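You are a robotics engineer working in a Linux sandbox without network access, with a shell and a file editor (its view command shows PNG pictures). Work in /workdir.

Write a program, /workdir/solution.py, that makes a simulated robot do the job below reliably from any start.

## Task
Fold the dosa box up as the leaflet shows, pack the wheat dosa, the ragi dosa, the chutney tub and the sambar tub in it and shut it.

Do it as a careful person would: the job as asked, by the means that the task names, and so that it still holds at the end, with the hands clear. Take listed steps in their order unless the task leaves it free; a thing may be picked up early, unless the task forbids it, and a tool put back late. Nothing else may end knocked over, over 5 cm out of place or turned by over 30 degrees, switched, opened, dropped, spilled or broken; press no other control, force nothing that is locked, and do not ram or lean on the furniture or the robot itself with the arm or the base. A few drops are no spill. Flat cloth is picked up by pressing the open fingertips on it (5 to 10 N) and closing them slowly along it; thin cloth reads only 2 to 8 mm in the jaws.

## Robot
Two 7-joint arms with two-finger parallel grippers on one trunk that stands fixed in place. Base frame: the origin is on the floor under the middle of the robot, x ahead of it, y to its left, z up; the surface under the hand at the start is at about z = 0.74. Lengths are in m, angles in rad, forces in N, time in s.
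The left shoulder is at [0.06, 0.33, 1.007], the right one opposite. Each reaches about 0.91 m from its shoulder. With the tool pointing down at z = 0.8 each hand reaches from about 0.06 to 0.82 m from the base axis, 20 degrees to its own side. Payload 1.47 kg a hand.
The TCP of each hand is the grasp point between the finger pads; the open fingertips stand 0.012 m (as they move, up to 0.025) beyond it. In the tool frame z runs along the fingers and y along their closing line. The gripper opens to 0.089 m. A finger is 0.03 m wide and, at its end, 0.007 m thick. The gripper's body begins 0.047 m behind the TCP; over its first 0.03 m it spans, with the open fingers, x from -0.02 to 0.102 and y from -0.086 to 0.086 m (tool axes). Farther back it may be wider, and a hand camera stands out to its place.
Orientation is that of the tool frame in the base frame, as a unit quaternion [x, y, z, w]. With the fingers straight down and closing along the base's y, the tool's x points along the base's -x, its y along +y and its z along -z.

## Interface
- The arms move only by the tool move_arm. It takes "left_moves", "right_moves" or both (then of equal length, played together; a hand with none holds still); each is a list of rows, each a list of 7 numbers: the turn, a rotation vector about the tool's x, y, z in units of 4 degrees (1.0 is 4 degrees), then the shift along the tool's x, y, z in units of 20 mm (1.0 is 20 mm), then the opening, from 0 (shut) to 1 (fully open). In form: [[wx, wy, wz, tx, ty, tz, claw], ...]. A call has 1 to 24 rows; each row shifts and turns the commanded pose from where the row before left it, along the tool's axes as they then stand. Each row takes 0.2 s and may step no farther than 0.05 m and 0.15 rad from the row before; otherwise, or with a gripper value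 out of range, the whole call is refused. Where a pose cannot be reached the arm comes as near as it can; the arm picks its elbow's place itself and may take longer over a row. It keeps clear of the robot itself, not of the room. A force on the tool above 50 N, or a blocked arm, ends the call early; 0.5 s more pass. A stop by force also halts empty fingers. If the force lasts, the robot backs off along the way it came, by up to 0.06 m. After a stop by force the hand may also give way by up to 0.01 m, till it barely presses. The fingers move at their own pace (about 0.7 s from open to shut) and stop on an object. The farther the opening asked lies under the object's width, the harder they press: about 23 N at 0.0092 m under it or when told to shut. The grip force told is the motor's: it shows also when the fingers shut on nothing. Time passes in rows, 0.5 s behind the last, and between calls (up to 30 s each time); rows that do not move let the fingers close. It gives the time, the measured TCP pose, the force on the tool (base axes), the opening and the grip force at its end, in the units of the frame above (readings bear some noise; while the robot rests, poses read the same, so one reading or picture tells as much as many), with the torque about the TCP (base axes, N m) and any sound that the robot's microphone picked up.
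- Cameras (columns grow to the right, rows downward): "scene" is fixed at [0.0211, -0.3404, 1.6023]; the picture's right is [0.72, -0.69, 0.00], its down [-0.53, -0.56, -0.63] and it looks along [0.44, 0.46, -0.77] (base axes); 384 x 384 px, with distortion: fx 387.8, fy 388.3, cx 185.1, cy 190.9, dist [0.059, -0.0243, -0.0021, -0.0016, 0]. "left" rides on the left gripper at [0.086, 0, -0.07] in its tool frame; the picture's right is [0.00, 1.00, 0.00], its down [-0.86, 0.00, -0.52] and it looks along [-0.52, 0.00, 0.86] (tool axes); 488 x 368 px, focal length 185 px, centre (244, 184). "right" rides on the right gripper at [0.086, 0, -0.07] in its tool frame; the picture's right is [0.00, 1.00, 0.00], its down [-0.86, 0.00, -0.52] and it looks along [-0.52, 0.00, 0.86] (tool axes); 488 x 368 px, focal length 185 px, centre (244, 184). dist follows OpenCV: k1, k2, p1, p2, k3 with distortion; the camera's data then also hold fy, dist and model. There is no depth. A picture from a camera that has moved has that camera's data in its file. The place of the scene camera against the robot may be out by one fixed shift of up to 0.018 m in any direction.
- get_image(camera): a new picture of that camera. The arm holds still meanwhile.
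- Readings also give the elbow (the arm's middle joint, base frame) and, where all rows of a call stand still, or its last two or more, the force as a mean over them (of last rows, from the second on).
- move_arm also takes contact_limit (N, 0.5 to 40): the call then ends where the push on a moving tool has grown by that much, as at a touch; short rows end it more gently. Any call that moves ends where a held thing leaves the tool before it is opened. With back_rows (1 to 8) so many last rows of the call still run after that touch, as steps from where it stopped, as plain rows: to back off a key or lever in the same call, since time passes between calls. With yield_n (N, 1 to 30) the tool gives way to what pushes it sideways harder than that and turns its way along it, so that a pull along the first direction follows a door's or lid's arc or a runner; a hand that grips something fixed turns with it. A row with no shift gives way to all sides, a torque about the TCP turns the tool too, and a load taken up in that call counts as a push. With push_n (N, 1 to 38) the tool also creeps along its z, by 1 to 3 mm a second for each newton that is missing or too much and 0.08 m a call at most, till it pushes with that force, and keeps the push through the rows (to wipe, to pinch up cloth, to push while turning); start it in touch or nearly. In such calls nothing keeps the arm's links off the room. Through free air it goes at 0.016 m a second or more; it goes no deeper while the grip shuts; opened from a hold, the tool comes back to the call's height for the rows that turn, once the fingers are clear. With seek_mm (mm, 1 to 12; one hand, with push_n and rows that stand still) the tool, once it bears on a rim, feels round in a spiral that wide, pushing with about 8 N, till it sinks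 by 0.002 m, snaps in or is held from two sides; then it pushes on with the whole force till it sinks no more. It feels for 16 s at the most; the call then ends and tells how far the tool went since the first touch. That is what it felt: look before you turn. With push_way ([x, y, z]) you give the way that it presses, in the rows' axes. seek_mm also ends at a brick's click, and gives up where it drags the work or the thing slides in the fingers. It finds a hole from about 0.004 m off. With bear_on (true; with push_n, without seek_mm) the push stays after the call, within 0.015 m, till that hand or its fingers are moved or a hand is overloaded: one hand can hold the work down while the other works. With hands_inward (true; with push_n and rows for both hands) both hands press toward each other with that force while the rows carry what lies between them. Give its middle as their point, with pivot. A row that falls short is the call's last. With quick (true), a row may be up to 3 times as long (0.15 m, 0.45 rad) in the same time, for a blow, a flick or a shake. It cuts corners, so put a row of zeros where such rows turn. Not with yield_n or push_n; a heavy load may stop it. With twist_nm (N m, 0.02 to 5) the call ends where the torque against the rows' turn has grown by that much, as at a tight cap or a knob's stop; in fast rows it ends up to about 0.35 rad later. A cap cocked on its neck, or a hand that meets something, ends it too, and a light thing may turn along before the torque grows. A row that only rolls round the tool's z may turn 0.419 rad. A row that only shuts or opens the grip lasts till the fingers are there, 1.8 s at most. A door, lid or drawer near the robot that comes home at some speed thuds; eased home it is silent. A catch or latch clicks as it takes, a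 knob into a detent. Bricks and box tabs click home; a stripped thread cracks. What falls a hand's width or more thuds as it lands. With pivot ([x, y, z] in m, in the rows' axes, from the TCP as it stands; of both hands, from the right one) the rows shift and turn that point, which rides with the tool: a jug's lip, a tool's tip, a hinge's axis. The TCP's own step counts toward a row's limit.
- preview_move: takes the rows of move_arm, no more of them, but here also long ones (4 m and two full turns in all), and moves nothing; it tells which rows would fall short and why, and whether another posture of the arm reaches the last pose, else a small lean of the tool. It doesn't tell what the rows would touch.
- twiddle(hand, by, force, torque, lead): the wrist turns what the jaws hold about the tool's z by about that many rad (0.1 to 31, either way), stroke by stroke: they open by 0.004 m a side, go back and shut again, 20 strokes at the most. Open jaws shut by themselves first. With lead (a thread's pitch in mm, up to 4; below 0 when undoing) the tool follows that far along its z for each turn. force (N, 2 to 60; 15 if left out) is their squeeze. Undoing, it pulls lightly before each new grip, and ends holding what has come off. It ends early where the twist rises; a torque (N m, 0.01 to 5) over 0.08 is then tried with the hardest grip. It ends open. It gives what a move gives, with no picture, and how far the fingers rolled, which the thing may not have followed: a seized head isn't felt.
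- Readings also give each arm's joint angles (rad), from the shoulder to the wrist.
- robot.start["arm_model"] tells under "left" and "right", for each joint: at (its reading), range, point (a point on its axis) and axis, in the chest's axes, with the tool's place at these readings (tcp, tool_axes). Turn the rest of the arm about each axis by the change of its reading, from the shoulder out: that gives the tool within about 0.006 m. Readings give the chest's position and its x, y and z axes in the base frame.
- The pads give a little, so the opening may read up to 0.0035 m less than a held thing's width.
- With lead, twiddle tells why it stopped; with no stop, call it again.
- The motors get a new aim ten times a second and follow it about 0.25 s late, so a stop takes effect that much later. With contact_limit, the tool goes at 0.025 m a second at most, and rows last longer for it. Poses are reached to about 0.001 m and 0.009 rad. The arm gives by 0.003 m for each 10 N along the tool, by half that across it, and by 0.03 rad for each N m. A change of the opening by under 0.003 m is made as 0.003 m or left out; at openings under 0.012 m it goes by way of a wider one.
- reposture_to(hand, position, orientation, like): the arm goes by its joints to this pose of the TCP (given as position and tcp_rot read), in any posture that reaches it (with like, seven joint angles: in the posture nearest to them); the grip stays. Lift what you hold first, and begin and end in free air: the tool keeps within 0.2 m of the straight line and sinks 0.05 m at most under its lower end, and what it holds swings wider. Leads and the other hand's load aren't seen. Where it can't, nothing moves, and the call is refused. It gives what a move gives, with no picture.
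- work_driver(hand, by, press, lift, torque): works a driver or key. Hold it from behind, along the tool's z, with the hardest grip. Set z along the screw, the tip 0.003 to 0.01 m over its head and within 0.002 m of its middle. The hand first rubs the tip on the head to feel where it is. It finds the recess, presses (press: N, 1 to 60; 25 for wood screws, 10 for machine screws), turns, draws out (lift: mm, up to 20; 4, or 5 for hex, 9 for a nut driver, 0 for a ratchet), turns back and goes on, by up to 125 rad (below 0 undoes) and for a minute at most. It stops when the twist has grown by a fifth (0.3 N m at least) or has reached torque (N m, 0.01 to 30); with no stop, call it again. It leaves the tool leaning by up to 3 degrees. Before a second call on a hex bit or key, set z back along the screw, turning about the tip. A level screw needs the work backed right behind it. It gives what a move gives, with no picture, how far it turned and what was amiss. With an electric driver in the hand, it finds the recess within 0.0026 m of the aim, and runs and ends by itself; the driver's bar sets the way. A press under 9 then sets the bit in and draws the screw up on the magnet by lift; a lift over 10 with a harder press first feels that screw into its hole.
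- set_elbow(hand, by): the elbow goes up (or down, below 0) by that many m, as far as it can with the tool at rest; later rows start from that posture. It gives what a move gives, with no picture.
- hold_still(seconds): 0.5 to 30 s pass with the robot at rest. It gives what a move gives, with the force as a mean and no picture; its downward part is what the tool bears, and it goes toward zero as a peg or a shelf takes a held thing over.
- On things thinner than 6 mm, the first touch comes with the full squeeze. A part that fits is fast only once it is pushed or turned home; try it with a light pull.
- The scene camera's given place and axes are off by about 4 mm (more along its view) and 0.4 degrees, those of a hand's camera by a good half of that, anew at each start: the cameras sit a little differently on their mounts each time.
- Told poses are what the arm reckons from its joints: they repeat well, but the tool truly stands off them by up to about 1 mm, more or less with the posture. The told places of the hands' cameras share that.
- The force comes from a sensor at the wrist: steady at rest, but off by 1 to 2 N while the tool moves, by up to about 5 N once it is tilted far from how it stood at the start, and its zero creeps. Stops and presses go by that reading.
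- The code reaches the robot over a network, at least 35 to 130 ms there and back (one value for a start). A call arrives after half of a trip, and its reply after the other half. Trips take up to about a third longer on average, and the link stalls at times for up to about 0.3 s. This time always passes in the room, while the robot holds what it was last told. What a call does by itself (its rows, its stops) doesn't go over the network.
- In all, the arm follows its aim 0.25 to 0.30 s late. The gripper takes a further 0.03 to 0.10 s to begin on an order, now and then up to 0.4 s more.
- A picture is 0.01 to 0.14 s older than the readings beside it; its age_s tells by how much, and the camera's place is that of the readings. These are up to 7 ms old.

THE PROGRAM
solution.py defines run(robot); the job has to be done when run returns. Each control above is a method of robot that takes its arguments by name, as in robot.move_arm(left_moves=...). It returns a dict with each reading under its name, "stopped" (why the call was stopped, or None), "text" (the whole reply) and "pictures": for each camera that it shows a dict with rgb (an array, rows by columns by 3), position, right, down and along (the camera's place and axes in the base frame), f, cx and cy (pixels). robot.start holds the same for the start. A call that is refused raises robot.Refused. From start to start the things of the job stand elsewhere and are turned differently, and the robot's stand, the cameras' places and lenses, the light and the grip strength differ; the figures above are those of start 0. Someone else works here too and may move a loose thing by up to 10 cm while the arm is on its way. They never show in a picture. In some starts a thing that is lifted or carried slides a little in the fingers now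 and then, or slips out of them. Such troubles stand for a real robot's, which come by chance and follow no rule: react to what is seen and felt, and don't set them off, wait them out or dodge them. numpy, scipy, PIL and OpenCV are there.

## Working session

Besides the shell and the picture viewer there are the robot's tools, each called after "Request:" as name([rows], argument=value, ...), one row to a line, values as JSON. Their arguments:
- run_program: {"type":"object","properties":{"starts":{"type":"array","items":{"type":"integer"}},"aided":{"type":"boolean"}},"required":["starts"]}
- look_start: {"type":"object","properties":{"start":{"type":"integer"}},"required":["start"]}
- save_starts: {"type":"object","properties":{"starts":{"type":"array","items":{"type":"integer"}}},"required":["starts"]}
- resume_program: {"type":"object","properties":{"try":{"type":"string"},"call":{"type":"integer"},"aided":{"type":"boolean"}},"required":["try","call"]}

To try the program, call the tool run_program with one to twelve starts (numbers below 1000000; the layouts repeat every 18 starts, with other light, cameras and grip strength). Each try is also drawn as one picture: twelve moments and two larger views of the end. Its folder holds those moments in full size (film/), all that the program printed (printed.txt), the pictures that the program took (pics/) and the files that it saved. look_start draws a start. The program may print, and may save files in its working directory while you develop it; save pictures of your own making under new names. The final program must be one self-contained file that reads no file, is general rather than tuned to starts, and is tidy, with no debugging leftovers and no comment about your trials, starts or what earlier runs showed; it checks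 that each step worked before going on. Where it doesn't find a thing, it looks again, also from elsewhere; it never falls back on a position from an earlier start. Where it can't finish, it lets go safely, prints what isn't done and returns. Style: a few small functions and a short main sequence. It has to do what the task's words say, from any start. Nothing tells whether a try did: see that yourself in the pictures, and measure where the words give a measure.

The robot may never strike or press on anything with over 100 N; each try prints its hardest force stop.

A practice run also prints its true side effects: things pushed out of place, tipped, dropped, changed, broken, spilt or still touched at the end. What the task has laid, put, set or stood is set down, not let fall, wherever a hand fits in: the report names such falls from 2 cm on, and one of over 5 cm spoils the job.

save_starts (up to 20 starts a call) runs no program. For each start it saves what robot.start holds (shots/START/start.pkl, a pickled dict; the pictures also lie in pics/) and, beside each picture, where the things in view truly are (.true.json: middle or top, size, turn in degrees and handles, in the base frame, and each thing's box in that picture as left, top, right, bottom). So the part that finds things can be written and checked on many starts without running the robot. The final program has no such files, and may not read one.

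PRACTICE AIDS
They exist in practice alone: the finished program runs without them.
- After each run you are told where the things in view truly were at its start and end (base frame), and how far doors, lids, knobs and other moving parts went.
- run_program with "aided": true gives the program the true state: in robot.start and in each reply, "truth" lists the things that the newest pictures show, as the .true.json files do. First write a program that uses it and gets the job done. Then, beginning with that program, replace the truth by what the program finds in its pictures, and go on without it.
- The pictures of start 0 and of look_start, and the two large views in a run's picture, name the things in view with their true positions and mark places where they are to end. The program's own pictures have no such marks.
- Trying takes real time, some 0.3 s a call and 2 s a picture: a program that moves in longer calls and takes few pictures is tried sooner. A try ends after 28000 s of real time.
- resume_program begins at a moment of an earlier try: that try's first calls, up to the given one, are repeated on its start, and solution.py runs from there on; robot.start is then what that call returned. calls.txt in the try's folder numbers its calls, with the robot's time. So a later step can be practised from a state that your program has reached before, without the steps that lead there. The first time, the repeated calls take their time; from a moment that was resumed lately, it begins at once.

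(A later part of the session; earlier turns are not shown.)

```bash
cd /workdir && ls && wc -l src/* && cat build.py && cat src/a_core.py
```

```text
build.py
dev
pics
runs
shots
solution.py
src
start0
  241 src/a_core.py
   91 src/b_box.py
  310 src/c_see.py
  164 src/d_plan.py
  473 src/e_moves.py
  291 src/g_job.py
  190 src/z_dev.py
 1760 total
#!/usr/bin/env python
"""build.py final | build.py [cheat] [verbose] [last=K] [from=RUN:K]"""
import sys,glob,pickle,zlib,base64
a=sys.argv[1:]; kv=dict(x.split('=') for x in a if '=' in x)
s=''.join(open(f).read() for f in sorted(glob.glob('/workdir/src/[a-m]_*.py')))
if 'final' not in a:
    state,first=None,0
    if 'from' in kv:
        r,first=kv['from'].split(':'); first=int(first)
        d=glob.glob(f'/workdir/runs/{r}' if '_' in r else f'/workdir/runs/{r}_*')[0]
        st=pickle.load(open(glob.glob(d+'/**/log.pkl',recursive=True)[0],'rb'))['states'][first]
        if 'at' in kv:
            k,n=map(int,kv['at'].split(':')); LL=pickle.load(open(d+'/log.pkl','rb'))
            st={**st,'box':LL['log'][k]['post'],'n':n}
        state=base64.b64encode(zlib.compress(pickle.dumps(st))).decode(); print('resume',d.split('/')[-1],'call',st['n'])
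    s+=f"\n\nCHEAT, VERBOSE, FIRST, LAST = {'cheat' in a}, {'verbose' in a}, {first}, {kv.get('last',99)}\nSTATE = {state!r}\n"+open('/workdir/src/z_dev.py').read()
if 'script' in kv: s+='\n\n'+open(kv['script']).read()
open('/workdir/solution.py','w').write(s)
compile(s,'solution.py','exec')
"""Fold the dosa box as its leaflet shows, pack the two dosas and the two tubs, and shut it.

Box axes: u runs from the front wall toward the lid, v to its left, z up from the table.
Lengths are in metres; angles are in degrees, except those of the joints.
"""
import re
from collections import namedtuple
from itertools import product

import cv2
import numpy as np
from scipy.ndimage import distance_transform_edt, map_coordinates
from scipy.optimize import least_squares
from scipy.spatial.transform import Rotation as Rot

TABLE, CARD, BOARD, FULL = 0.7403, 0.003, 0.01, 0.089
X, Y, Z = np.eye(3)
LEVEL = X + Y

Pose = namedtuple("Pose", "p R w", defaults=(None, None, None))  # TCP, tool axes, opening
STAY = Pose()


class Trouble(Exception):
    """A step did not go as it should."""


# ---------------------------------------------------------------- geometry

def unit(v):
    return v / np.maximum(np.linalg.norm(v, axis=-1, keepdims=True), 1e-12)


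def sin(deg):
    return np.sin(np.radians(deg))


def cos(deg):
    return np.cos(np.radians(deg))


def heading(deg):
    return np.array([cos(deg), sin(deg), 0.0])


def rot(axis, deg):
    x, y, z = axis
    K = np.array([[0, -z, y], [z, 0, -x], [-y, x, 0]])
    return np.eye(3) + np.multiply.outer(sin(deg), K) + np.multiply.outer(1 - cos(deg), K @ K)


def attitude(camera, lean_to=0.0, lean=0.0):
    """Fingers down, the camera's side toward one heading, the wrist leaning toward another."""
    return rot(heading(lean_to + 90), lean) @ rot(Z, camera) @ rot(X, 180)


def tip(w):
    """How far the fingertips stand beyond the TCP at this opening."""
    return np.sqrt(0.055 ** 2 - (w / 2 - 0.0089) ** 2) - 0.03004


def tips_at(point, R, w, x=0.0, y=0.0):
    """The pose that puts a spot (x, y) of the fingertips' plane on a point."""
    return Pose(point - R @ [x, y, tip(w)], R, w)


def gap(a, b):
    """The least room between two sets of balls (x, y, z, radius)."""
    apart = np.linalg.norm(a[..., :, None, :3] - b[..., None, :, :3], axis=-1)
    return (apart - a[..., :, None, 3] - b[..., None, :, 3]).min(axis=(-1, -2))


# ---------------------------------------------------------------- the arms

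class Chain:
    """An arm's geometry; all methods take many postures at once."""

    HAND = np.array([(0, 0, 0, 0.035), (0, 0.035, -0.06, 0.04), (0, -0.035, -0.06, 0.04),
                     (0, 0, -0.115, 0.06), (0.08, 0, -0.08, 0.04), (0.045, 0, -0.13, 0.035),
                     (0, 0, -0.2, 0.058)])
    LINKS = ((0, 3, 0.065, 4), (3, 4, 0.06, 7), (4, 6, 0.06, 2))

    def __init__(self, start, side):
        model, chest = start["arm_model"][side], np.array(start["chest axes"])
        points = np.array(model["point"] + [model["tcp"]]) @ chest + start["chest position"]
        self.shoulder, self.links = points[0], np.diff(points, axis=0)
        self.axes = unit(np.array(model["axis"]) @ chest)
        self.tool = (np.array(model["tool_axes"]) @ chest).T
        self.at, self.range = np.array(model["at"]), np.array(model["range"])
        self.span = np.linalg.norm(np.diff(points[[0, 3, 4]], axis=0), axis=1).sum()

    def forward(self, q):
        """The joints' places with the TCP as the last, the joints' axes and the tool's axes."""
        R = np.tile(np.eye(3), (len(q), 1, 1))
        points, axes = [R[:, 0] * 0 + self.shoulder], []
        for axis, link, angle in zip(self.axes, self.links, np.degrees(q - self.at).T):
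            axes.append(R @ axis)
            R = R @ rot(axis, angle)
            points.append(points[-1] + R @ link)
        return np.stack(points, 1), np.stack(axes, 1), R @ self.tool

    def solve(self, p, R):
        """Postures with the elbow on top, and how far each is from the arm's limits."""
        sense, moved = np.sign(self.axes[0, 2]), [0, 1, 3, 4, 5, 6]
        bearing = np.arctan2(*(p - self.shoulder).T[1::-1])
        q = np.tile([0, 0.3, 0, 1.5, 0, 1.2, 0], (len(p), 1))
        q[:, 0], q[:, 6] = sense * bearing, sense * (bearing - np.arctan2(R[:, 1, 0], R[:, 0, 0]))
        for _ in range(10):
            points, axes, tool = self.forward(q)
            miss = np.c_[p - points[:, 7], 0.15 * np.cross(tool, R, axis=1).sum(2)]
            J = np.concatenate([np.cross(axes, points[:, 7:] - points[:, :7]), 0.3 * axes], 2)[:, moved]
            change = np.linalg.solve(J @ J.transpose(0, 2, 1) + 2e-4 * np.eye(6), J @ miss[..., None])[..., 0]
            q[:, moved] += change / np.maximum(1, np.abs(change).max(1, keepdims=True) / 0.5)
            q[:, 3] = np.clip(q[:, 3], 0.5, 3.1)
        q = (q + np.pi) % (2 * np.pi) - np.pi
        angles = np.c_[q - self.range[:, 0], self.range[:, 1] - q, q[:, 5] - 0.2].min(1)
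        stretch = self.span - 0.015 - np.linalg.norm(points[:, 4] - self.shoulder, axis=1)
        return q, np.minimum(0.15 * angles - 0.01, stretch) - 10 * np.linalg.norm(miss, axis=1)

    def balls(self, q):
        """Balls (x, y, z, radius) that cover the hand and the arm, the fingers first."""
        points, _, tool = self.forward(q)
        parts = [(points[:, 7] + tool @ ball[:3], ball[3]) for ball in self.HAND]
        parts += [(points[:, a] + t * (points[:, b] - points[:, a]), radius)
                  for a, b, radius, n in self.LINKS for t in np.linspace(0, 1, n)]
        parts += [(points[:, 0] - down * Z, 0.07) for down in (0.1, 0.2)]
        return np.stack([np.c_[p, np.full(len(q), radius)] for p, radius in parts], 1)


def rows_of(start, way, step):
    """The poses, one for each row, that lead through these waypoints."""
    poses = [start]
    for goal in way:
        now = poses[-1]
        goal = Pose(*(a if b is None else b for a, b in zip(now, goal)))
        turn = Rot.from_matrix(now.R.T @ goal.R).as_rotvec()
        n = max(1, int(np.ceil(max(np.linalg.norm(goal.p - now.p) / step, np.linalg.norm(turn) / 0.14) - 1e-6)))
        poses += [Pose(now.p + t * (goal.p - now.p), now.R @ Rot.from_rotvec(t * turn).as_matrix(),
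                       now.w + t * (goal.w - now.w)) for t in np.arange(1, n + 1) / n]
    return poses[1:]


def row(a, b):
    turn = Rot.from_matrix(a.R.T @ b.R).as_rotvec(degrees=True)
    return np.r_[turn / 4, a.R.T @ (b.p - a.p) / 0.02, np.clip(b.w / FULL, 0, 1)].tolist()


class Arm:
    """One arm with its hand. Both arms share one dict of the newest readings."""

    def __init__(self, robot, readings, side):
        self.robot, self.readings, self.side = robot, readings, side
        self.chain = Chain(robot.start, side)
        self.aim = self.pose()
        self.give = None
        self.mount, self.white = np.zeros(6), None
        self.other = None

    def read(self, name):
        return np.array(self.readings[f"{self.side}_{name}"], float)

    def pose(self):
        return Pose(self.read("position"), Rot.from_quat(self.read("tcp_rot")).as_matrix(),
                    float(self.read("grip_width")))

    def force(self):
        return self.read("ft_force")

    def balls(self):
        return self.chain.balls(self.read("joint angles")[None])[0]

    def call(self, control, **arguments):
        try:
            reply = getattr(self.robot, control)(**arguments)
        except self.robot.Refused as refusal:
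            raise Trouble(f"the robot refused a call ({refusal})") from refusal
        clicks = "".join(re.findall(r"heard:.*", reply["text"])).count("click")
        self.readings.update(reply, clicks=self.readings.get("clicks", 0) + clicks)
        return self.readings

    def wait(self, seconds):
        self.call("hold_still", seconds=seconds)

    def sync(self):
        self.aim = self.pose()._replace(w=self.aim.w)

    def run(self, *way, step=0.04, carrying=False, **options):
        """Move through the waypoints; gives the reason if the move ended early."""
        poses = rows_of(self.aim, way, step)
        while poses:
            part = poses[:24]
            rows = [row(a, b) for a, b in zip([self.aim] + part, part)]
            reply = self.call("move_arm", **{self.side + "_moves": rows}, **options)
            self.aim = part[-1]
            why = reply["stopped"] or ("a row fell short" if "short" in reply["text"] else None)
            if why:
                self.sync()
                if carrying or "left the tool" not in why:
                    return why
                done = max(int(re.search(r"row (\d+)", why).group(1)) - 1, 0)
                poses = rows_of(self.aim, poses[done:], step * 1.01)
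            else:
                poses = poses[24:]
        return None

    def go(self, *way, **options):
        """Move through the waypoints, all of them."""
        why = self.run(*way, **options)
        if why:
            raise Trouble(f"the {self.side} hand was held up: {why}")

    def reposture(self, q):
        if np.abs(q - self.read("joint angles")).max() > 0.03:
            points, _, tool = self.chain.forward(q[None])
            self.call("reposture_to", hand=self.side, position=points[0, 7].tolist(),
                      orientation=Rot.from_matrix(tool[0]).as_quat().tolist(), like=q.tolist())
            self.sync()

    def by(self, *shifts, **options):
        self.go(*[Pose(self.aim.p + shift) for shift in shifts], **options)

    def bear(self, against):
        """Press the card onto the table and keep pressing, braced against a push on it."""
        p, R, _ = self.aim
        slant = (0.42 * unit((self.chain.shoulder - p) * LEVEL) - 0.2 * R[:, 2]) * LEVEL - Z
        self.give = -0.011 * slant
        self.go(*[STAY] * 8, push_n=33 / np.linalg.norm(slant), push_way=list(R.T @ unit(slant)), bear_on=True)
        for _ in range(3):
            off = (self.force() - against) * LEVEL
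            if np.linalg.norm(off) < 2.5 and self.force()[2] > 25:
                break
            self.give -= 0.0004 * off
            self.go(Pose(self.aim.p + 0.0004 * off), STAY, STAY, push_n=33, push_way=list(R.T @ -Z), bear_on=True)

    def unbear(self):
        """Ease off the way the arm has given, so that the card stays where it is."""
        if self.give is not None:
            give, self.give = self.give, None
            self.sync()
            self.by(give / 2, give, give + 0.004 * Z, give + 0.05 * Z, step=0.02)
            self.sync()
```

```bash
cd /workdir && cat src/b_box.py
```

```text
# ---------------------------------------------------------------- the box

Panel = namedtuple("Panel", "parent hinge out outline")  # as it lies in the flat blank
SIDE, END, WALL = 0.1015, 0.0865, 0.048  # the base's half width and half length, the walls' height
HALVES = {"left": 1, "right": -1}


def mirrored(*corners):
    return [*corners, *[(u, -v) for u, v in corners[::-1]]]


PANELS = {
    "base": Panel(None, (END, 0), 180, mirrored((-END, SIDE), (END, SIDE))),
    "front wall": Panel("base", (-END, 0), 180, mirrored((-0.1345, SIDE), (-END, SIDE))),
    "wall top": Panel("front wall", (-0.1345, 0), 180, mirrored((-0.1415, 0.0985), (-0.1345, 0.0985))),
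    "inner wall": Panel("wall top", (-0.1415, 0), 180, mirrored(
        (-0.1877, 0.039), (-0.1905, 0.04), (-0.1905, 0.072), (-0.1877, 0.073), (-0.1877, 0.0962), (-0.1415, 0.0985))),
    "back wall": Panel("base", (END, 0), 0, mirrored((END, SIDE), (0.1345, SIDE))),
    "lid": Panel("back wall", (0.1345, 0), 0, mirrored((0.1345, 0.0965), (0.297, 0.0965))),
    "flap": Panel("lid", (0.297, 0), 0, mirrored((0.297, 0.0925), (0.3375, 0.0805))),
}
for half, g in HALVES.items():
    for name, parent, hinge, out, outline in (
            ("side", "base", (0, SIDE), 90, ((-0.0835, SIDE), (0.083, SIDE), (0.083, 0.15), (-0.0835, 0.15))),
            ("front ear", half + " side", (-0.0835, 0), 180,
             ((-0.0835, 0.105), (-0.1425, 0.105), (-0.1425, 0.138), (-0.1225, 0.148), (-0.0835, 0.148))),
            ("back ear", half + " side", (0.083, 0), 0,
             ((0.083, 0.105), (0.138, 0.105), (0.138, 0.138), (0.118, 0.148), (0.083, 0.148))),
            ("wing", "lid", (0.2275, 0.0965), 90,
             ((0.14, 0.0965), (0.147, 0.1125), (0.16, 0.125), (0.181, 0.1365), (0.277, 0.1365), (0.292, 0.0965)))):
        PANELS[f"{half} {name}"] = Panel(parent, (hinge[0], g * hinge[1]), g * out, [(u, g * v) for u, v in outline])


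class Box:
    """The box at a place (x, y, yaw) with the angles of its folds; the base's is that of tipping over backward."""

    def __init__(self, place=(0, 0, 0), folds=()):
        self.place, self.folds = np.array(place, float), dict(folds)
        self.o, self.R = np.r_[self.place[:2], TABLE], rot(Z, self.place[2])

    def at(self, u, v, z):
        return self.o + self.R @ [u, v, z]

    def attitude(self, camera, lean_to=0.0, lean=0.0):
        return self.R @ attitude(camera, lean_to, lean)

    def folded(self, folds):
        return Box(self.place, {**self.folds, **dict(folds)})

    def can_slide(self):
        """Whether a side stands up by which to take it."""
        return any(self.folds.get(half + " side", 0) > 70 for half in HALVES)

    def frames(self):
        """For each panel the turn and the shift that take it from the flat blank to where it is."""
        frames = {None: (self.R, self.o)}
        for name, panel in PANELS.items():
            R, shift = frames[panel.parent]
            turn = rot(heading(panel.out - 90), self.folds[name]) if self.folds.get(name) else np.eye(3)
            hinge = np.r_[panel.hinge, CARD / 2]
            frames[name] = R @ turn, shift + R @ (hinge - turn @ hinge)
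        return frames

    def points(self, panels, flat):
        """Where points of the flat blank are, each on the panel of that number."""
        turns, shifts = map(np.array, zip(*list(self.frames().values())[1:]))
        return np.einsum("nij,nj->ni", turns[panels], flat) + shifts[panels]

    def rim(self):
        return self.points(RIM.panel, RIM.point)

    def balls(self):
        return np.c_[self.rim()[::3], np.zeros(len(RIM.panel[::3]))]


def sample_rims():
    """Points round each panel: its number, the point, the rim's direction and whether it is a cut edge."""
    samples = []
    for number, (name, panel) in enumerate(PANELS.items()):
        corners = np.c_[panel.outline, np.full(len(panel.outline), CARD / 2)]
        creases = [p for other, p in PANELS.items() if other == name != "base" or p.parent == name]
        for a, b in zip(corners, np.roll(corners, -1, 0)):
            cut = all(np.abs(([a, b] - np.r_[p.hinge, 0]) @ heading(p.out)).max() > 0.001 for p in creases)
            n = max(1, round(np.linalg.norm(b - a) / 0.007))
            samples += [(number, a + (k + 0.5) / n * (b - a), unit(b - a), cut) for k in range(n)]
    return namedtuple("Rim", "panel point along cut")(*map(np.array, zip(*samples)))


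RIM = sample_rims()
```

```bash
cd /workdir && cat src/c_see.py
```

```text
# ---------------------------------------------------------------- seeing

TABLE_COLOUR = np.array([0.846, 1, 0.926])  # as against white card


class View:
    """A hand camera's picture, split into the colour measures that tell the things apart."""

    def __init__(self, arm):
        picture = arm.call("get_image", camera=arm.side)["pictures"][arm.side]
        self.arm, self.eye = arm, np.array(picture["position"])
        self.axes = np.array([picture[k] for k in ("right", "down", "along")])
        self.f, self.centre = picture["f"], np.array([picture["cx"], picture["cy"]])
        rgb = cv2.GaussianBlur(picture["rgb"].astype(np.float32), (0, 0), 0.7) + 4
        self.shape = rgb.shape[:2]
        if arm.white is None:
            r, g, b = np.moveaxis(rgb, 2, 0)
            arm.white = np.median(rgb[(g * g > 1.18 * r * b) & (r < 1.4 * b) & (g > 30)], axis=0) / TABLE_COLOUR
        r, g, b = np.moveaxis(rgb / arm.white * arm.white.mean(), 2, 0)
        self.light, self.green, self.brown = g, 2 * g - r - b, r - b
        self.tint, self.warmth = np.log(g * g / r / b), np.log(r / b)
        self.table = ((cv2.blur(self.tint, (3, 3)) > 0.125) & (np.abs(self.warmth) < 0.4)).astype(np.float32)
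        p, R, w = arm.pose()
        fingers = np.array([(0, k * y, z, radius) for k in (-1, 1) for y, z, radius in (
            (w / 2 + 0.003, tip(w) - 0.008, 0.018), (w / 2 + 0.007, tip(w) - 0.03, 0.02),
            (w / 2 + 0.012, tip(w) - 0.055, 0.023), (w / 4 + 0.035, -0.05, 0.025))])
        self.screens = np.r_[np.c_[p + fingers[:, :3] @ R.T, fingers[:, 3]], arm.other.balls()]

    def frame(self):
        """The camera's place and axes, put right by what is known of its mount."""
        axes = Rot.from_rotvec(self.arm.mount[3:]).as_matrix() @ self.axes
        return self.eye + self.arm.mount[:3] @ self.axes, axes

    def pixels(self, points):
        eye, axes = self.frame()
        local = (points - eye) @ axes.T
        return self.f * local[..., :2] / np.maximum(local[..., 2:], 0.01) + self.centre

    def on_plane(self, pixels, z):
        eye, axes = self.frame()
        rays = np.c_[(pixels - self.centre) / self.f, np.ones(len(pixels))] @ axes
        return eye + rays * (z - eye[2]) / np.minimum(rays[:, 2:], -0.05)

    def shows(self, points):
        """Which points lie in the picture, hidden by neither hand."""
        pixels, rays = self.pixels(points), points - self.eye
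        inside = np.all((pixels > 3) & (pixels < np.subtract(self.shape[::-1], (4, 55))), axis=1)
        balls = self.screens[:, :3] - self.eye
        nearest = np.clip(rays @ balls.T / np.sum(rays ** 2, 1)[:, None], 0, 1)[..., None] * rays[:, None]
        return inside & np.all(np.linalg.norm(nearest - balls, axis=2) > self.screens[:, 3], axis=1)

    def shadow(self, box):
        """The pixels that the box covers."""
        mask, frames = np.zeros(self.shape, np.uint8), box.frames()
        for name, panel in PANELS.items():
            R, shift = frames[name]
            corners = np.array([(u, v, z) for u, v in panel.outline for z in (0, CARD)]) @ R.T + shift
            pixels = np.clip(self.pixels(corners), -2e4, 2e4)
            cv2.fillConvexPoly(mask, cv2.convexHull(np.round(pixels * 16).astype(np.int32)), 1, shift=4)
        return mask


def sample(image, pixels, outside=0.0):
    return map_coordinates(image, np.moveaxis(pixels[..., ::-1], -1, 0), order=1, cval=outside)


def rim_in(view, box, chosen):
    """The chosen rim points that show: their numbers, their pixels and the directions across the rim."""
    points = box.rim()[chosen]
    pixels = view.pixels(points)
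    along = unit(view.pixels(box.points(RIM.panel, RIM.point + 0.002 * RIM.along)[chosen]) - pixels)
    shown = view.shows(points)
    return np.flatnonzero(chosen)[shown], pixels[shown], along[shown, ::-1] * [1, -1]


def profiles(image, pixels, across, offsets):
    """The image along short lines across a rim."""
    lines = pixels[:, None] + offsets[:, None] * across[:, None]
    along = across[:, None, ::-1] * [1, -1]
    return np.mean([sample(image, lines + k * along) for k in (-1.5, 0, 1.5)], axis=0)


def outline_marks(view, box, offsets):
    """Rim points that stand against the background, and how well the table begins at each offset from them."""
    numbers, pixels, across = rim_in(view, box, RIM.panel >= 0)
    mask = view.shadow(box).astype(np.float32)
    across = across * np.sign(sample(mask, pixels - 4 * across) - sample(mask, pixels + 4 * across))[:, None]
    faces = np.array([RIM.point[numbers] + k * CARD / 2 * Z for k in (-1, 1)])
    outer = np.argmax([np.sum(view.pixels(box.points(RIM.panel[numbers], f)) * across, 1) for f in faces], axis=0)
    flat = faces[outer, np.arange(len(numbers))]
    pixels = view.pixels(box.points(RIM.panel[numbers], flat))
    keep = sample(mask, pixels + 1.8 * across) < 0.3
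    pixels, across = pixels[keep], across[keep]
    rise = profiles(view.green, pixels, across, offsets + 1.2) - profiles(view.green, pixels, across, offsets - 1.2)
    rise *= profiles(view.table, pixels, across, offsets + 3) * (profiles(view.warmth, pixels, across, offsets - 5) < 0.4)
    usual = np.clip(0.075 * profiles(view.light, pixels, across, offsets + 3), 4, 8)
    return RIM.panel[numbers][keep], flat[keep], pixels, across, rise / usual


def edge_marks(view, box, offsets):
    """Rim points on raised cut edges, and how well the brown flutes show at each offset from them."""
    numbers, pixels, across = rim_in(view, box, RIM.cut & (box.rim()[:, 2] > TABLE + 0.025))
    a, b, c = (profiles(view.brown, pixels, across, offsets + k) for k in (-4, 0, 4))
    return RIM.panel[numbers], RIM.point[numbers], pixels, across, (b - np.maximum(a, c)) / 8


def matches(view, box, reach):
    """The box's rim points that are found within reach: panels, flat points, found pixels and directions."""
    offsets, found = np.arange(-reach, reach + 0.1, 0.25), []
    for marks in (outline_marks, edge_marks):
        panels, flat, pixels, across, strength = marks(view, box, offsets)
        best = np.argmax(strength * (1 - 0.3 * (offsets / reach) ** 2), axis=1)
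        good = (strength[np.arange(len(best)), best] > 1) & (np.abs(offsets[best]) < reach)
        found.append([a[good] for a in (panels, flat, pixels + offsets[best, None] * across, across)])
    return [np.concatenate(parts) for parts in zip(*found)]


def fit(views, box, calibrate=False):
    """The box's place and folds, and on request the cameras' mounts, that best explain the pictures."""
    names = [name for name, angle in box.folds.items() if angle % 90 and name != "base"]
    arms = list({view.arm.side: view.arm for view in views}.values()) if calibrate else []
    guess = np.concatenate([box.place, [box.folds[name] for name in names], np.zeros(6 * len(arms))])
    doubt = np.r_[0.005, 0.005, 2, [2.0] * len(names), [0.002, 0.002, 0.003, 0.004, 0.004, 0.004] * len(arms)]

    def state(x):
        values = guess + x * doubt
        for arm, mount in zip(arms, values[3 + len(names):].reshape(-1, 6)):
            arm.mount = mount
        folds = {**box.folds, **dict(zip(names, values[3:]))}
        if folds.get("base", 0) > 1:
            folds["base"] = folds["back wall"]
        return Box(values[:3], folds)

    def misses(x, found):
        trial = state(x)
        off = np.concatenate([np.sum((view.pixels(trial.points(panels, flat)) - pixels) * across, 1)
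                              for view, (panels, flat, pixels, across) in zip(views, found)])
        return np.r_[np.sign(off) * np.sqrt(np.log1p(off ** 2 / loose ** 2)) * loose, x]

    x = np.zeros(len(guess))
    for reach in (12, 6, 3):
        loose = reach / 4
        x = least_squares(misses, x, args=([matches(view, state(x), reach) for view in views],), max_nfev=8).x
    return state(x)


def agreement(views, box):
    """Of the outline's points that tell for or against the box being there, the share that tells for it."""
    good, bad = 0, 5
    for view in views:
        pixels, across = outline_marks(view, box, np.zeros(1))[2:4]
        solid = sample(view.shadow(box), pixels - 6 * across) > 0
        table_in, table_out = (sample(view.table, pixels + k * across) > 0.5 for k in (-3, 3))
        light_in, light_out = (sample(view.light, pixels + k * across, 1.0) for k in (-3, 3))
        good += np.sum(solid & table_out & ~table_in)
        bad += np.sum(solid & (table_in | ~table_out & (np.abs(light_out / light_in - 1) < 0.1)))
    return good / (good + bad)


def search(views, box, span):
    """The place within span (x, y, yaw) of the box's at which its outline suits the pictures best."""
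    inner, outer = [], []
    for view in views:
        mask = view.shadow(box)
        wide, narrow = cv2.dilate(mask, np.ones((11, 11))), cv2.erode(mask, np.ones((9, 9)))
        for rings, shape in ((inner, narrow), (outer, wide)):
            ring = np.concatenate(cv2.findContours(shape, cv2.RETR_EXTERNAL, cv2.CHAIN_APPROX_NONE)[0])[::8, 0]
            rings.append((view.on_plane(ring, TABLE) - box.o) @ box.R)

    def scores(places):
        total = 0
        for view, *rings in zip(views, inner, outer):
            card = (1 - view.table) * (np.abs(view.warmth) < 0.3) * (view.light > np.median(view.light[view.table > 0]))
            for ring, image in zip(rings, (card, view.table)):
                pixels = view.pixels(placed(places, ring + TABLE * Z))
                total = total + sample(cv2.blur(image.astype(np.float32), (7, 7)), pixels, 0.3).mean(1)
        return total

    coarse = grid(box.place, span, (0.02, 0.02, 8))
    fine = np.concatenate([grid(place, (0.01, 0.01, 4), (0.005, 0.005, 2)) for place in coarse[np.argsort(-scores(coarse))[:12]]])
    return Box(fine[np.argmax(scores(fine))], box.folds)


def grid(middle, span, step):
    return middle + np.array(list(product(*[np.arange(-round(a / b), round(a / b) + 1) * b for a, b in zip(span, step)])))


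def placed(places, points):
    """Points that are given for a box at the origin, for the box at each of these places."""
    return points @ rot(Z, places[:, 2]).transpose(0, 2, 1) + (places * LEVEL)[:, None]


def support(view, box):
    """How much of a picture speaks for the box's rims, less what speaks against them."""
    total = -0.02 * np.sum(view.table * view.shadow(box))
    for marks in (outline_marks, edge_marks):
        _, _, pixels, _, strength = marks(view, box, np.arange(-1.5, 1.6))
        crowd = np.maximum(1 - np.linalg.norm(pixels[:, None] - pixels, axis=2) / 7, 0).sum(1)
        total += np.sum((np.clip(strength.max(1, initial=0), 0, 1.5) - 0.4) / crowd)
    return total


def scan(views, box, trials):
    """The box with that set of folds which the pictures support best, and how clearly they do."""
    angles = np.array([list(folds.values()) for folds in trials])
    boxes = [box.folded(zip(trials[0], row + 0.01 * (row != 90))) for row in angles]
    merits = np.array([sum(support(view, trial) for view in views) for trial in boxes])
    surprise = np.abs(angles - [box.folds.get(name, 0) for name in trials[0]]).max(1)
    best = np.argmax(merits - np.minimum(surprise / 10, 2))
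    return boxes[best], merits[best] - merits[np.abs(angles - angles[best]).max(1) > 15].max(initial=-99)


def blobs(mask, least):
    """The outlines of a mask's patches, the largest first."""
    mask = cv2.morphologyEx(mask.astype(np.uint8), cv2.MORPH_OPEN, np.ones((least, least)))
    return sorted(cv2.findContours(mask, cv2.RETR_EXTERNAL, cv2.CHAIN_APPROX_NONE)[0], key=cv2.contourArea, reverse=True)


class Room:
    """The table from above: how far each spot is from the board and from what stands tall."""

    CELL = 0.005
    CELLS = grid(np.array([0.55, 0, TABLE]), (0.55, 0.9, 0), (CELL, CELL, 1)).reshape(221, 361, 3)

    def __init__(self, views, box):
        table, wood, covered = np.zeros((3, *self.CELLS.shape[:2]), bool)
        for view in views:
            pixels = view.pixels(self.CELLS)
            shown = view.shows(self.CELLS.reshape(-1, 3)).reshape(table.shape)
            table |= shown & (sample(view.table, pixels) > 0.5)
            wood |= shown & (sample(view.warmth, pixels) > 0.35)
            covered |= sample(cv2.dilate(view.shadow(box), np.ones((9, 9))), pixels) > 0
        self.front = self.CELLS[np.argmax(cv2.erode(table.astype(np.uint8), np.ones((1, 41))).any(1)), 0, 0]
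        beyond = self.CELLS[..., 0] > self.front + 0.01
        patches = blobs(wood & ~table & beyond, 3)
        if not patches:
            raise Trouble("the board is not in view")
        board = cv2.fillConvexPoly(np.zeros(table.shape, np.uint8), cv2.convexHull(patches[0]), 1)
        self.board_middle = self.CELLS[board > 0].mean(0)
        tall = beyond & ~table & ~covered & (cv2.dilate(board, np.ones((7, 7))) == 0)
        tall = cv2.morphologyEx(tall.astype(np.uint8), cv2.MORPH_OPEN, np.ones((5, 5)))
        self.board, self.tall = [(distance_transform_edt(m == 0) - distance_transform_edt(m)) * self.CELL
                                 for m in (board, tall)]

    def distance(self, field, points):
        return sample(field, ((points - self.CELLS[0, 0]) / self.CELL)[..., 1::-1], outside=0.1)

    def around(self, balls):
        """The least room between these balls and the leaflet or the walls."""
        return np.min(self.distance(self.tall, balls[..., :3]) - balls[..., 3], axis=-1)

    def ground(self, points):
        """How far these points are from all else that is on the table."""
        return np.minimum(self.distance(self.board, points), self.distance(self.tall, points)).min(-1)

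    def inboard(self, points):
        """How far these points are from the table's front edge."""
        return points[..., 0].min(-1) - self.front


Food = namedtuple("Food", "length width height colour levels grip spot")  # colour weighs tint and warmth; grip in N
FOODS = {
    "wheat dosa": Food(0.128, 0.033, 0.031, (1, 0.5), (0.36, 0.62), 2.5, (0.003, 0.055)),
    "ragi dosa": Food(0.128, 0.033, 0.031, (-1, 0.15), (0.04, 0.12), 2.5, (0.003, 0.006)),
    "chutney tub": Food(0.051, 0.051, 0.034, (1, -0.4), (0.45, 0.8), 6, (0.037, -0.052)),
    "sambar tub": Food(0.051, 0.051, 0.034, (-0.6, 1), (0.72, 1.05), 6, (-0.028, -0.052)),
}


def food_outline(view, food, point, turn):
    """The pixels round a lying roll or a standing tub."""
    a = np.arange(0, 360, 20)
    if food.length > food.width:
        ends = [np.c_[a * 0 + k * food.length, food.width * cos(a), food.height * (1 + sin(a))] / 2 for k in (-1, 1)]
    else:
        ends = [np.c_[r * cos(a), r * sin(a), a * 0 + z] for r, z in ((0.42 * food.width, 0), (food.width / 2, food.height))]
    return cv2.convexHull(view.pixels(point + np.concatenate(ends) @ rot(Z, turn).T).astype(np.float32))


def in_tray(box, point):
    return np.all(np.abs((point - box.o) @ box.R)[:2] < (END, SIDE))


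def explain(view, food, patch, room, box):
    """How well a food would cover this patch of a picture, and where it would then lie."""
    def middle(outline, z):
        flat = view.on_plane(outline[:, 0], z + food.height / 2)[:, :2].astype(np.float32)
        xy, size, turn = cv2.minAreaRect(flat)
        return np.r_[xy, z], turn + 90 * (size[1] > size[0])

    spot = middle(patch, TABLE)[0][None]
    if min(room.distance(room.tall, spot)[0], room.inboard(spot), 0.6 - np.linalg.norm(spot - box.o)) < 0:
        return 0, None, None
    under = CARD if in_tray(box, spot[0]) else BOARD if room.distance(room.board, spot)[0] < 0 else 0
    seen, turn = middle(patch, TABLE + under)
    point = 2 * seen - middle(food_outline(view, food, seen, turn), seen[2])[0]
    outline = food_outline(view, food, point, turn)
    shared = cv2.intersectConvexConvex(outline, patch)[0]
    return shared / (cv2.contourArea(outline) + cv2.contourArea(patch) - shared), point, turn


def find_food(view, food, room, box):
    """The middle of a food's underside and the heading of its length, or None."""
    colour = cv2.blur((food.colour[0] * view.tint + food.colour[1] * view.warmth) * (view.light > 22), (5, 5))
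    found = [explain(view, food, cv2.convexHull(patch).astype(np.float32), room, box)
             for level in np.linspace(*food.levels, 7) for patch in blobs(colour > level, 5)[:6]]
    overlap, *place = max(found, key=lambda trial: trial[0], default=[0])
    return place if overlap > 0.68 else None
```

```bash
cd /workdir && cat src/d_plan.py
```

```text
# ---------------------------------------------------------------- planning

HOVER, AMPLE = 0.9, 0.015  # the TCP's height between jobs; the margin of reach and room that is enough
PARK = {"left": np.array([0.32, 0.48, 0.97]), "right": np.array([0.40, -0.28, 0.97])}
HERE = np.zeros((1, 3))


def over(pose, height=HOVER):
    return pose._replace(p=np.r_[pose.p[:2], max(pose.p[2], height)])


def parked(arm, up=0.0):
    return Pose(PARK[arm.side] + up * Z, attitude(0), 0.0)


def margins(room, arm, places, poses):
    """How much reach and room an arm has on its way through poses, for the box at each place; and its balls."""
    poses = [over(poses[0]), *poses, over(poses[-1])][:len(poses) + min(len(poses), 2)]
    p = placed(places, np.array([pose.p for pose in poses]))
    R = rot(Z, places[:, 2])[:, None] @ np.array([pose.R for pose in poses])
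    q, limits = arm.chain.solve(p.reshape(-1, 3), R.reshape(-1, 3, 3))
    balls = arm.chain.balls(q).reshape(len(places), -1, 4)
    leaps = np.abs(np.diff(q.reshape(len(places), -1, 7), axis=1)).max((1, 2))
    margin = np.minimum(limits.reshape(len(places), -1).min(1), room.around(balls) + 0.01) - (leaps > 2.5)
    tips = [p + R @ [x, y * (w / 2 + 0.006), tip(w)] for p, R, w in poses for x in (-0.015, 0.015) for y in (-1, 1)]
    for height, clearance in ((0.012, room.ground), (0.006, room.inboard)):
        low = np.array([point for point in tips if point[2] < TABLE + height])
        if len(low):
            margin = np.minimum(margin, clearance(placed(places, low)))
    return margin, balls


def assess(cell, move, box, places):
    """For the box at each place the best margin of a move, and its working arm, its way and the other hand's aid."""
    best, choices = np.full(len(places), -0.03), [(None, None, None)] * len(places)
    for arm in [arm for arm in cell.arms if arm.side in move.hands]:
        helps = None if move.helps else [(None, np.inf, None)]
        for how in move.ways:
            margin, balls = margins(cell.room, arm, places, move.poses(box, how))
            margin = np.minimum(margin, np.minimum(move.leeway(cell, places, how), 2 * AMPLE))
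            if helps is None and np.any(margin > best):
                helps = [(aid, *margins(cell.room, arm.other, places, move.helping(box, aid)))
                         for aid in move.helps if move.admits(box, aid)]
            for aid, its_margin, its_balls in helps or []:
                both = np.minimum(margin, its_margin)
                for k in np.flatnonzero(both > best):
                    room = min(both[k], gap(balls[k], its_balls[k]) + 0.015) if move.helps else both[k]
                    if room > best[k]:
                        best[k], choices[k] = room, (arm, how, aid)
    return best, choices


def choose(cell, move):
    """The best way to make a move with the box where it is: its margin, arm, way and aid."""
    best, choices = assess(cell, move, cell.box, HERE)
    return best[0], *choices[0]


def room_at(cell, places):
    """How much room the box has at each place; below zero also where it cannot slide there straight."""
    now, rim = cell.box.place, (cell.box.rim()[::4] - cell.box.o) @ cell.box.R
    swept = [cell.room.ground(placed(now + t * (places - now), rim)) for t in np.linspace(0, 1, 7)]
    room = np.minimum(swept[-1], cell.room.inboard(placed(places, np.array([0 * X, 0.2 * X]))) - 0.06)
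    return np.where(np.min(swept, axis=0) < np.minimum(swept[0], 0) - 0.004, -1, room)


def best_place(cell, moves, places, known):
    """Of these places the one that best unites room for the moves with a short slide; and its merit."""
    box, room, cost = Box(folds=cell.box.folds), room_at(cell, places), 0.02 * apart(places, cell.box.place)
    merit, order = np.full(len(places), -0.02), np.argsort(cost)
    for some in np.array_split(order[room[order] > 0], np.sum(room > 0) // 60 + 1):
        margin = np.minimum(room[some], AMPLE)
        for move in moves:
            alive = margin - cost[some] > merit.max()
            some, margin = some[alive], margin[alive]
            new = [k for k in some if (move, *places[k]) not in known]
            if new:
                known.update(zip([(move, *places[k]) for k in new], assess(cell, move, box, places[new])[0]))
            margin = np.minimum(margin, [known[(move, *places[k])] for k in some])
        merit[some] = margin - cost[some]
    return places[np.argmax(merit)], merit.max()


def place_for(cell, moves):
    """The nearest place at which the box can have these moves made, or as many of the first ones as can be."""
    step, known = np.array([0.03, 0.03, 12]), {}
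    for count in range(len(moves), 0, -1):
        place, merit = best_place(cell, moves[:count], grid(cell.box.place, (0.24, 0.24, 108), step), known)
        for finer in (2, 4) if merit > -0.02 else ():
            place, merit = best_place(cell, moves[:count], grid(place, step / finer, step / finer), known)
        if merit > (0.002 if count > 1 else -0.015):
            return place
    raise Trouble("there is no room on the table to work on the box")


def apart(places, place):
    return np.linalg.norm((places - place) * [1, 1, 0.003], axis=-1)


def is_free(cell, arm, postures, others, least):
    """Whether the arm keeps as clear on its way through these postures as it is at their ends."""
    path = np.concatenate([np.linspace(a, b, 3 + int(np.abs(b - a).max() / 0.1)) for a, b in zip(postures, postures[1:])])
    balls = arm.chain.balls(path)
    room = [gap(balls, others), np.min(balls[:, :7, 2] - balls[:, :7, 3], axis=1) - TABLE - 0.05]
    if cell.room:
        room += [gap(balls, cell.box.balls()), cell.room.around(balls)]
    return room[0][-1] > least and all(r.min() > min(r[0], r[-1], 0.02) - 0.008 for r in room)


def posture(arm, pose):
    return arm.chain.solve(pose.p[None], pose.R[None])[0][0]


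def route(cell, arm, now, goal, least):
    """Postures that lead an arm from where it now is to a goal, straight or drawn in toward its shoulder; or None."""
    start, ways = now[arm], [[goal]]
    for up in (0, 0.1):
        rest = posture(arm, parked(arm, up))
        for turns in ((start[0], goal[0]), (rest[0], rest[0])):
            early, late = (np.r_[turn, rest[1:6], q[6]] for turn, q in zip(turns, (start, goal)))
            ways += [[early, goal], [late, goal], [early, late, goal]]
    others = arm.other.chain.balls(now[arm.other][None])[0]
    return next((way for way in ways if is_free(cell, arm, [start, *way], others, least)), None)


def routes(cell, goals):
    """The steps (arm, posture) that bring the arms to these postures past each other."""
    start = {arm: arm.read("joint angles") for arm in cell.arms}
    final = gap(*[arm.chain.balls(q[None])[0] for arm, q in {**start, **goals}.items()])
    aside = [(arm, np.r_[posture(arm, parked(arm))[:6], start[arm][6]]) for arm in goals]
    for least, first, order in product((min(final, 0.02) - 0.005, -0.02), ([], *[[step] for step in aside], aside), (1, -1)):
        now, steps = dict(start), []
        for arm, goal in first + list(goals.items())[::order]:
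            way = route(cell, arm, now, goal, least)
            if way is None:
                break
            steps += [(arm, q) for q in way]
            now[arm] = goal
        else:
            return steps
    raise Trouble("the arms find no free way")


def travel(cell, goals):
    """Bring hands over their poses, high enough to clear the box."""
    height = max(HOVER, cell.box.rim()[:, 2].max() + 0.05)
    for arm in goals:
        if arm.aim.p[2] < height - 0.005:
            arm.go(over(arm.aim, height))
    for left in (2, 1, 0):
        try:
            for arm, q in routes(cell, {arm: posture(arm, over(pose, height)) for arm, pose in goals.items()}):
                arm.reposture(q)
            break
        except Trouble:
            if not left:
                raise
            for arm in cell.arms:
                arm.run(Pose(arm.aim.p + 0.06 * unit(parked(arm, 0.1).p - arm.aim.p)))
    for arm, pose in goals.items():
        if abs(arm.aim.w - pose.w) > 0.002:
            arm.go(Pose(w=pose.w))
```

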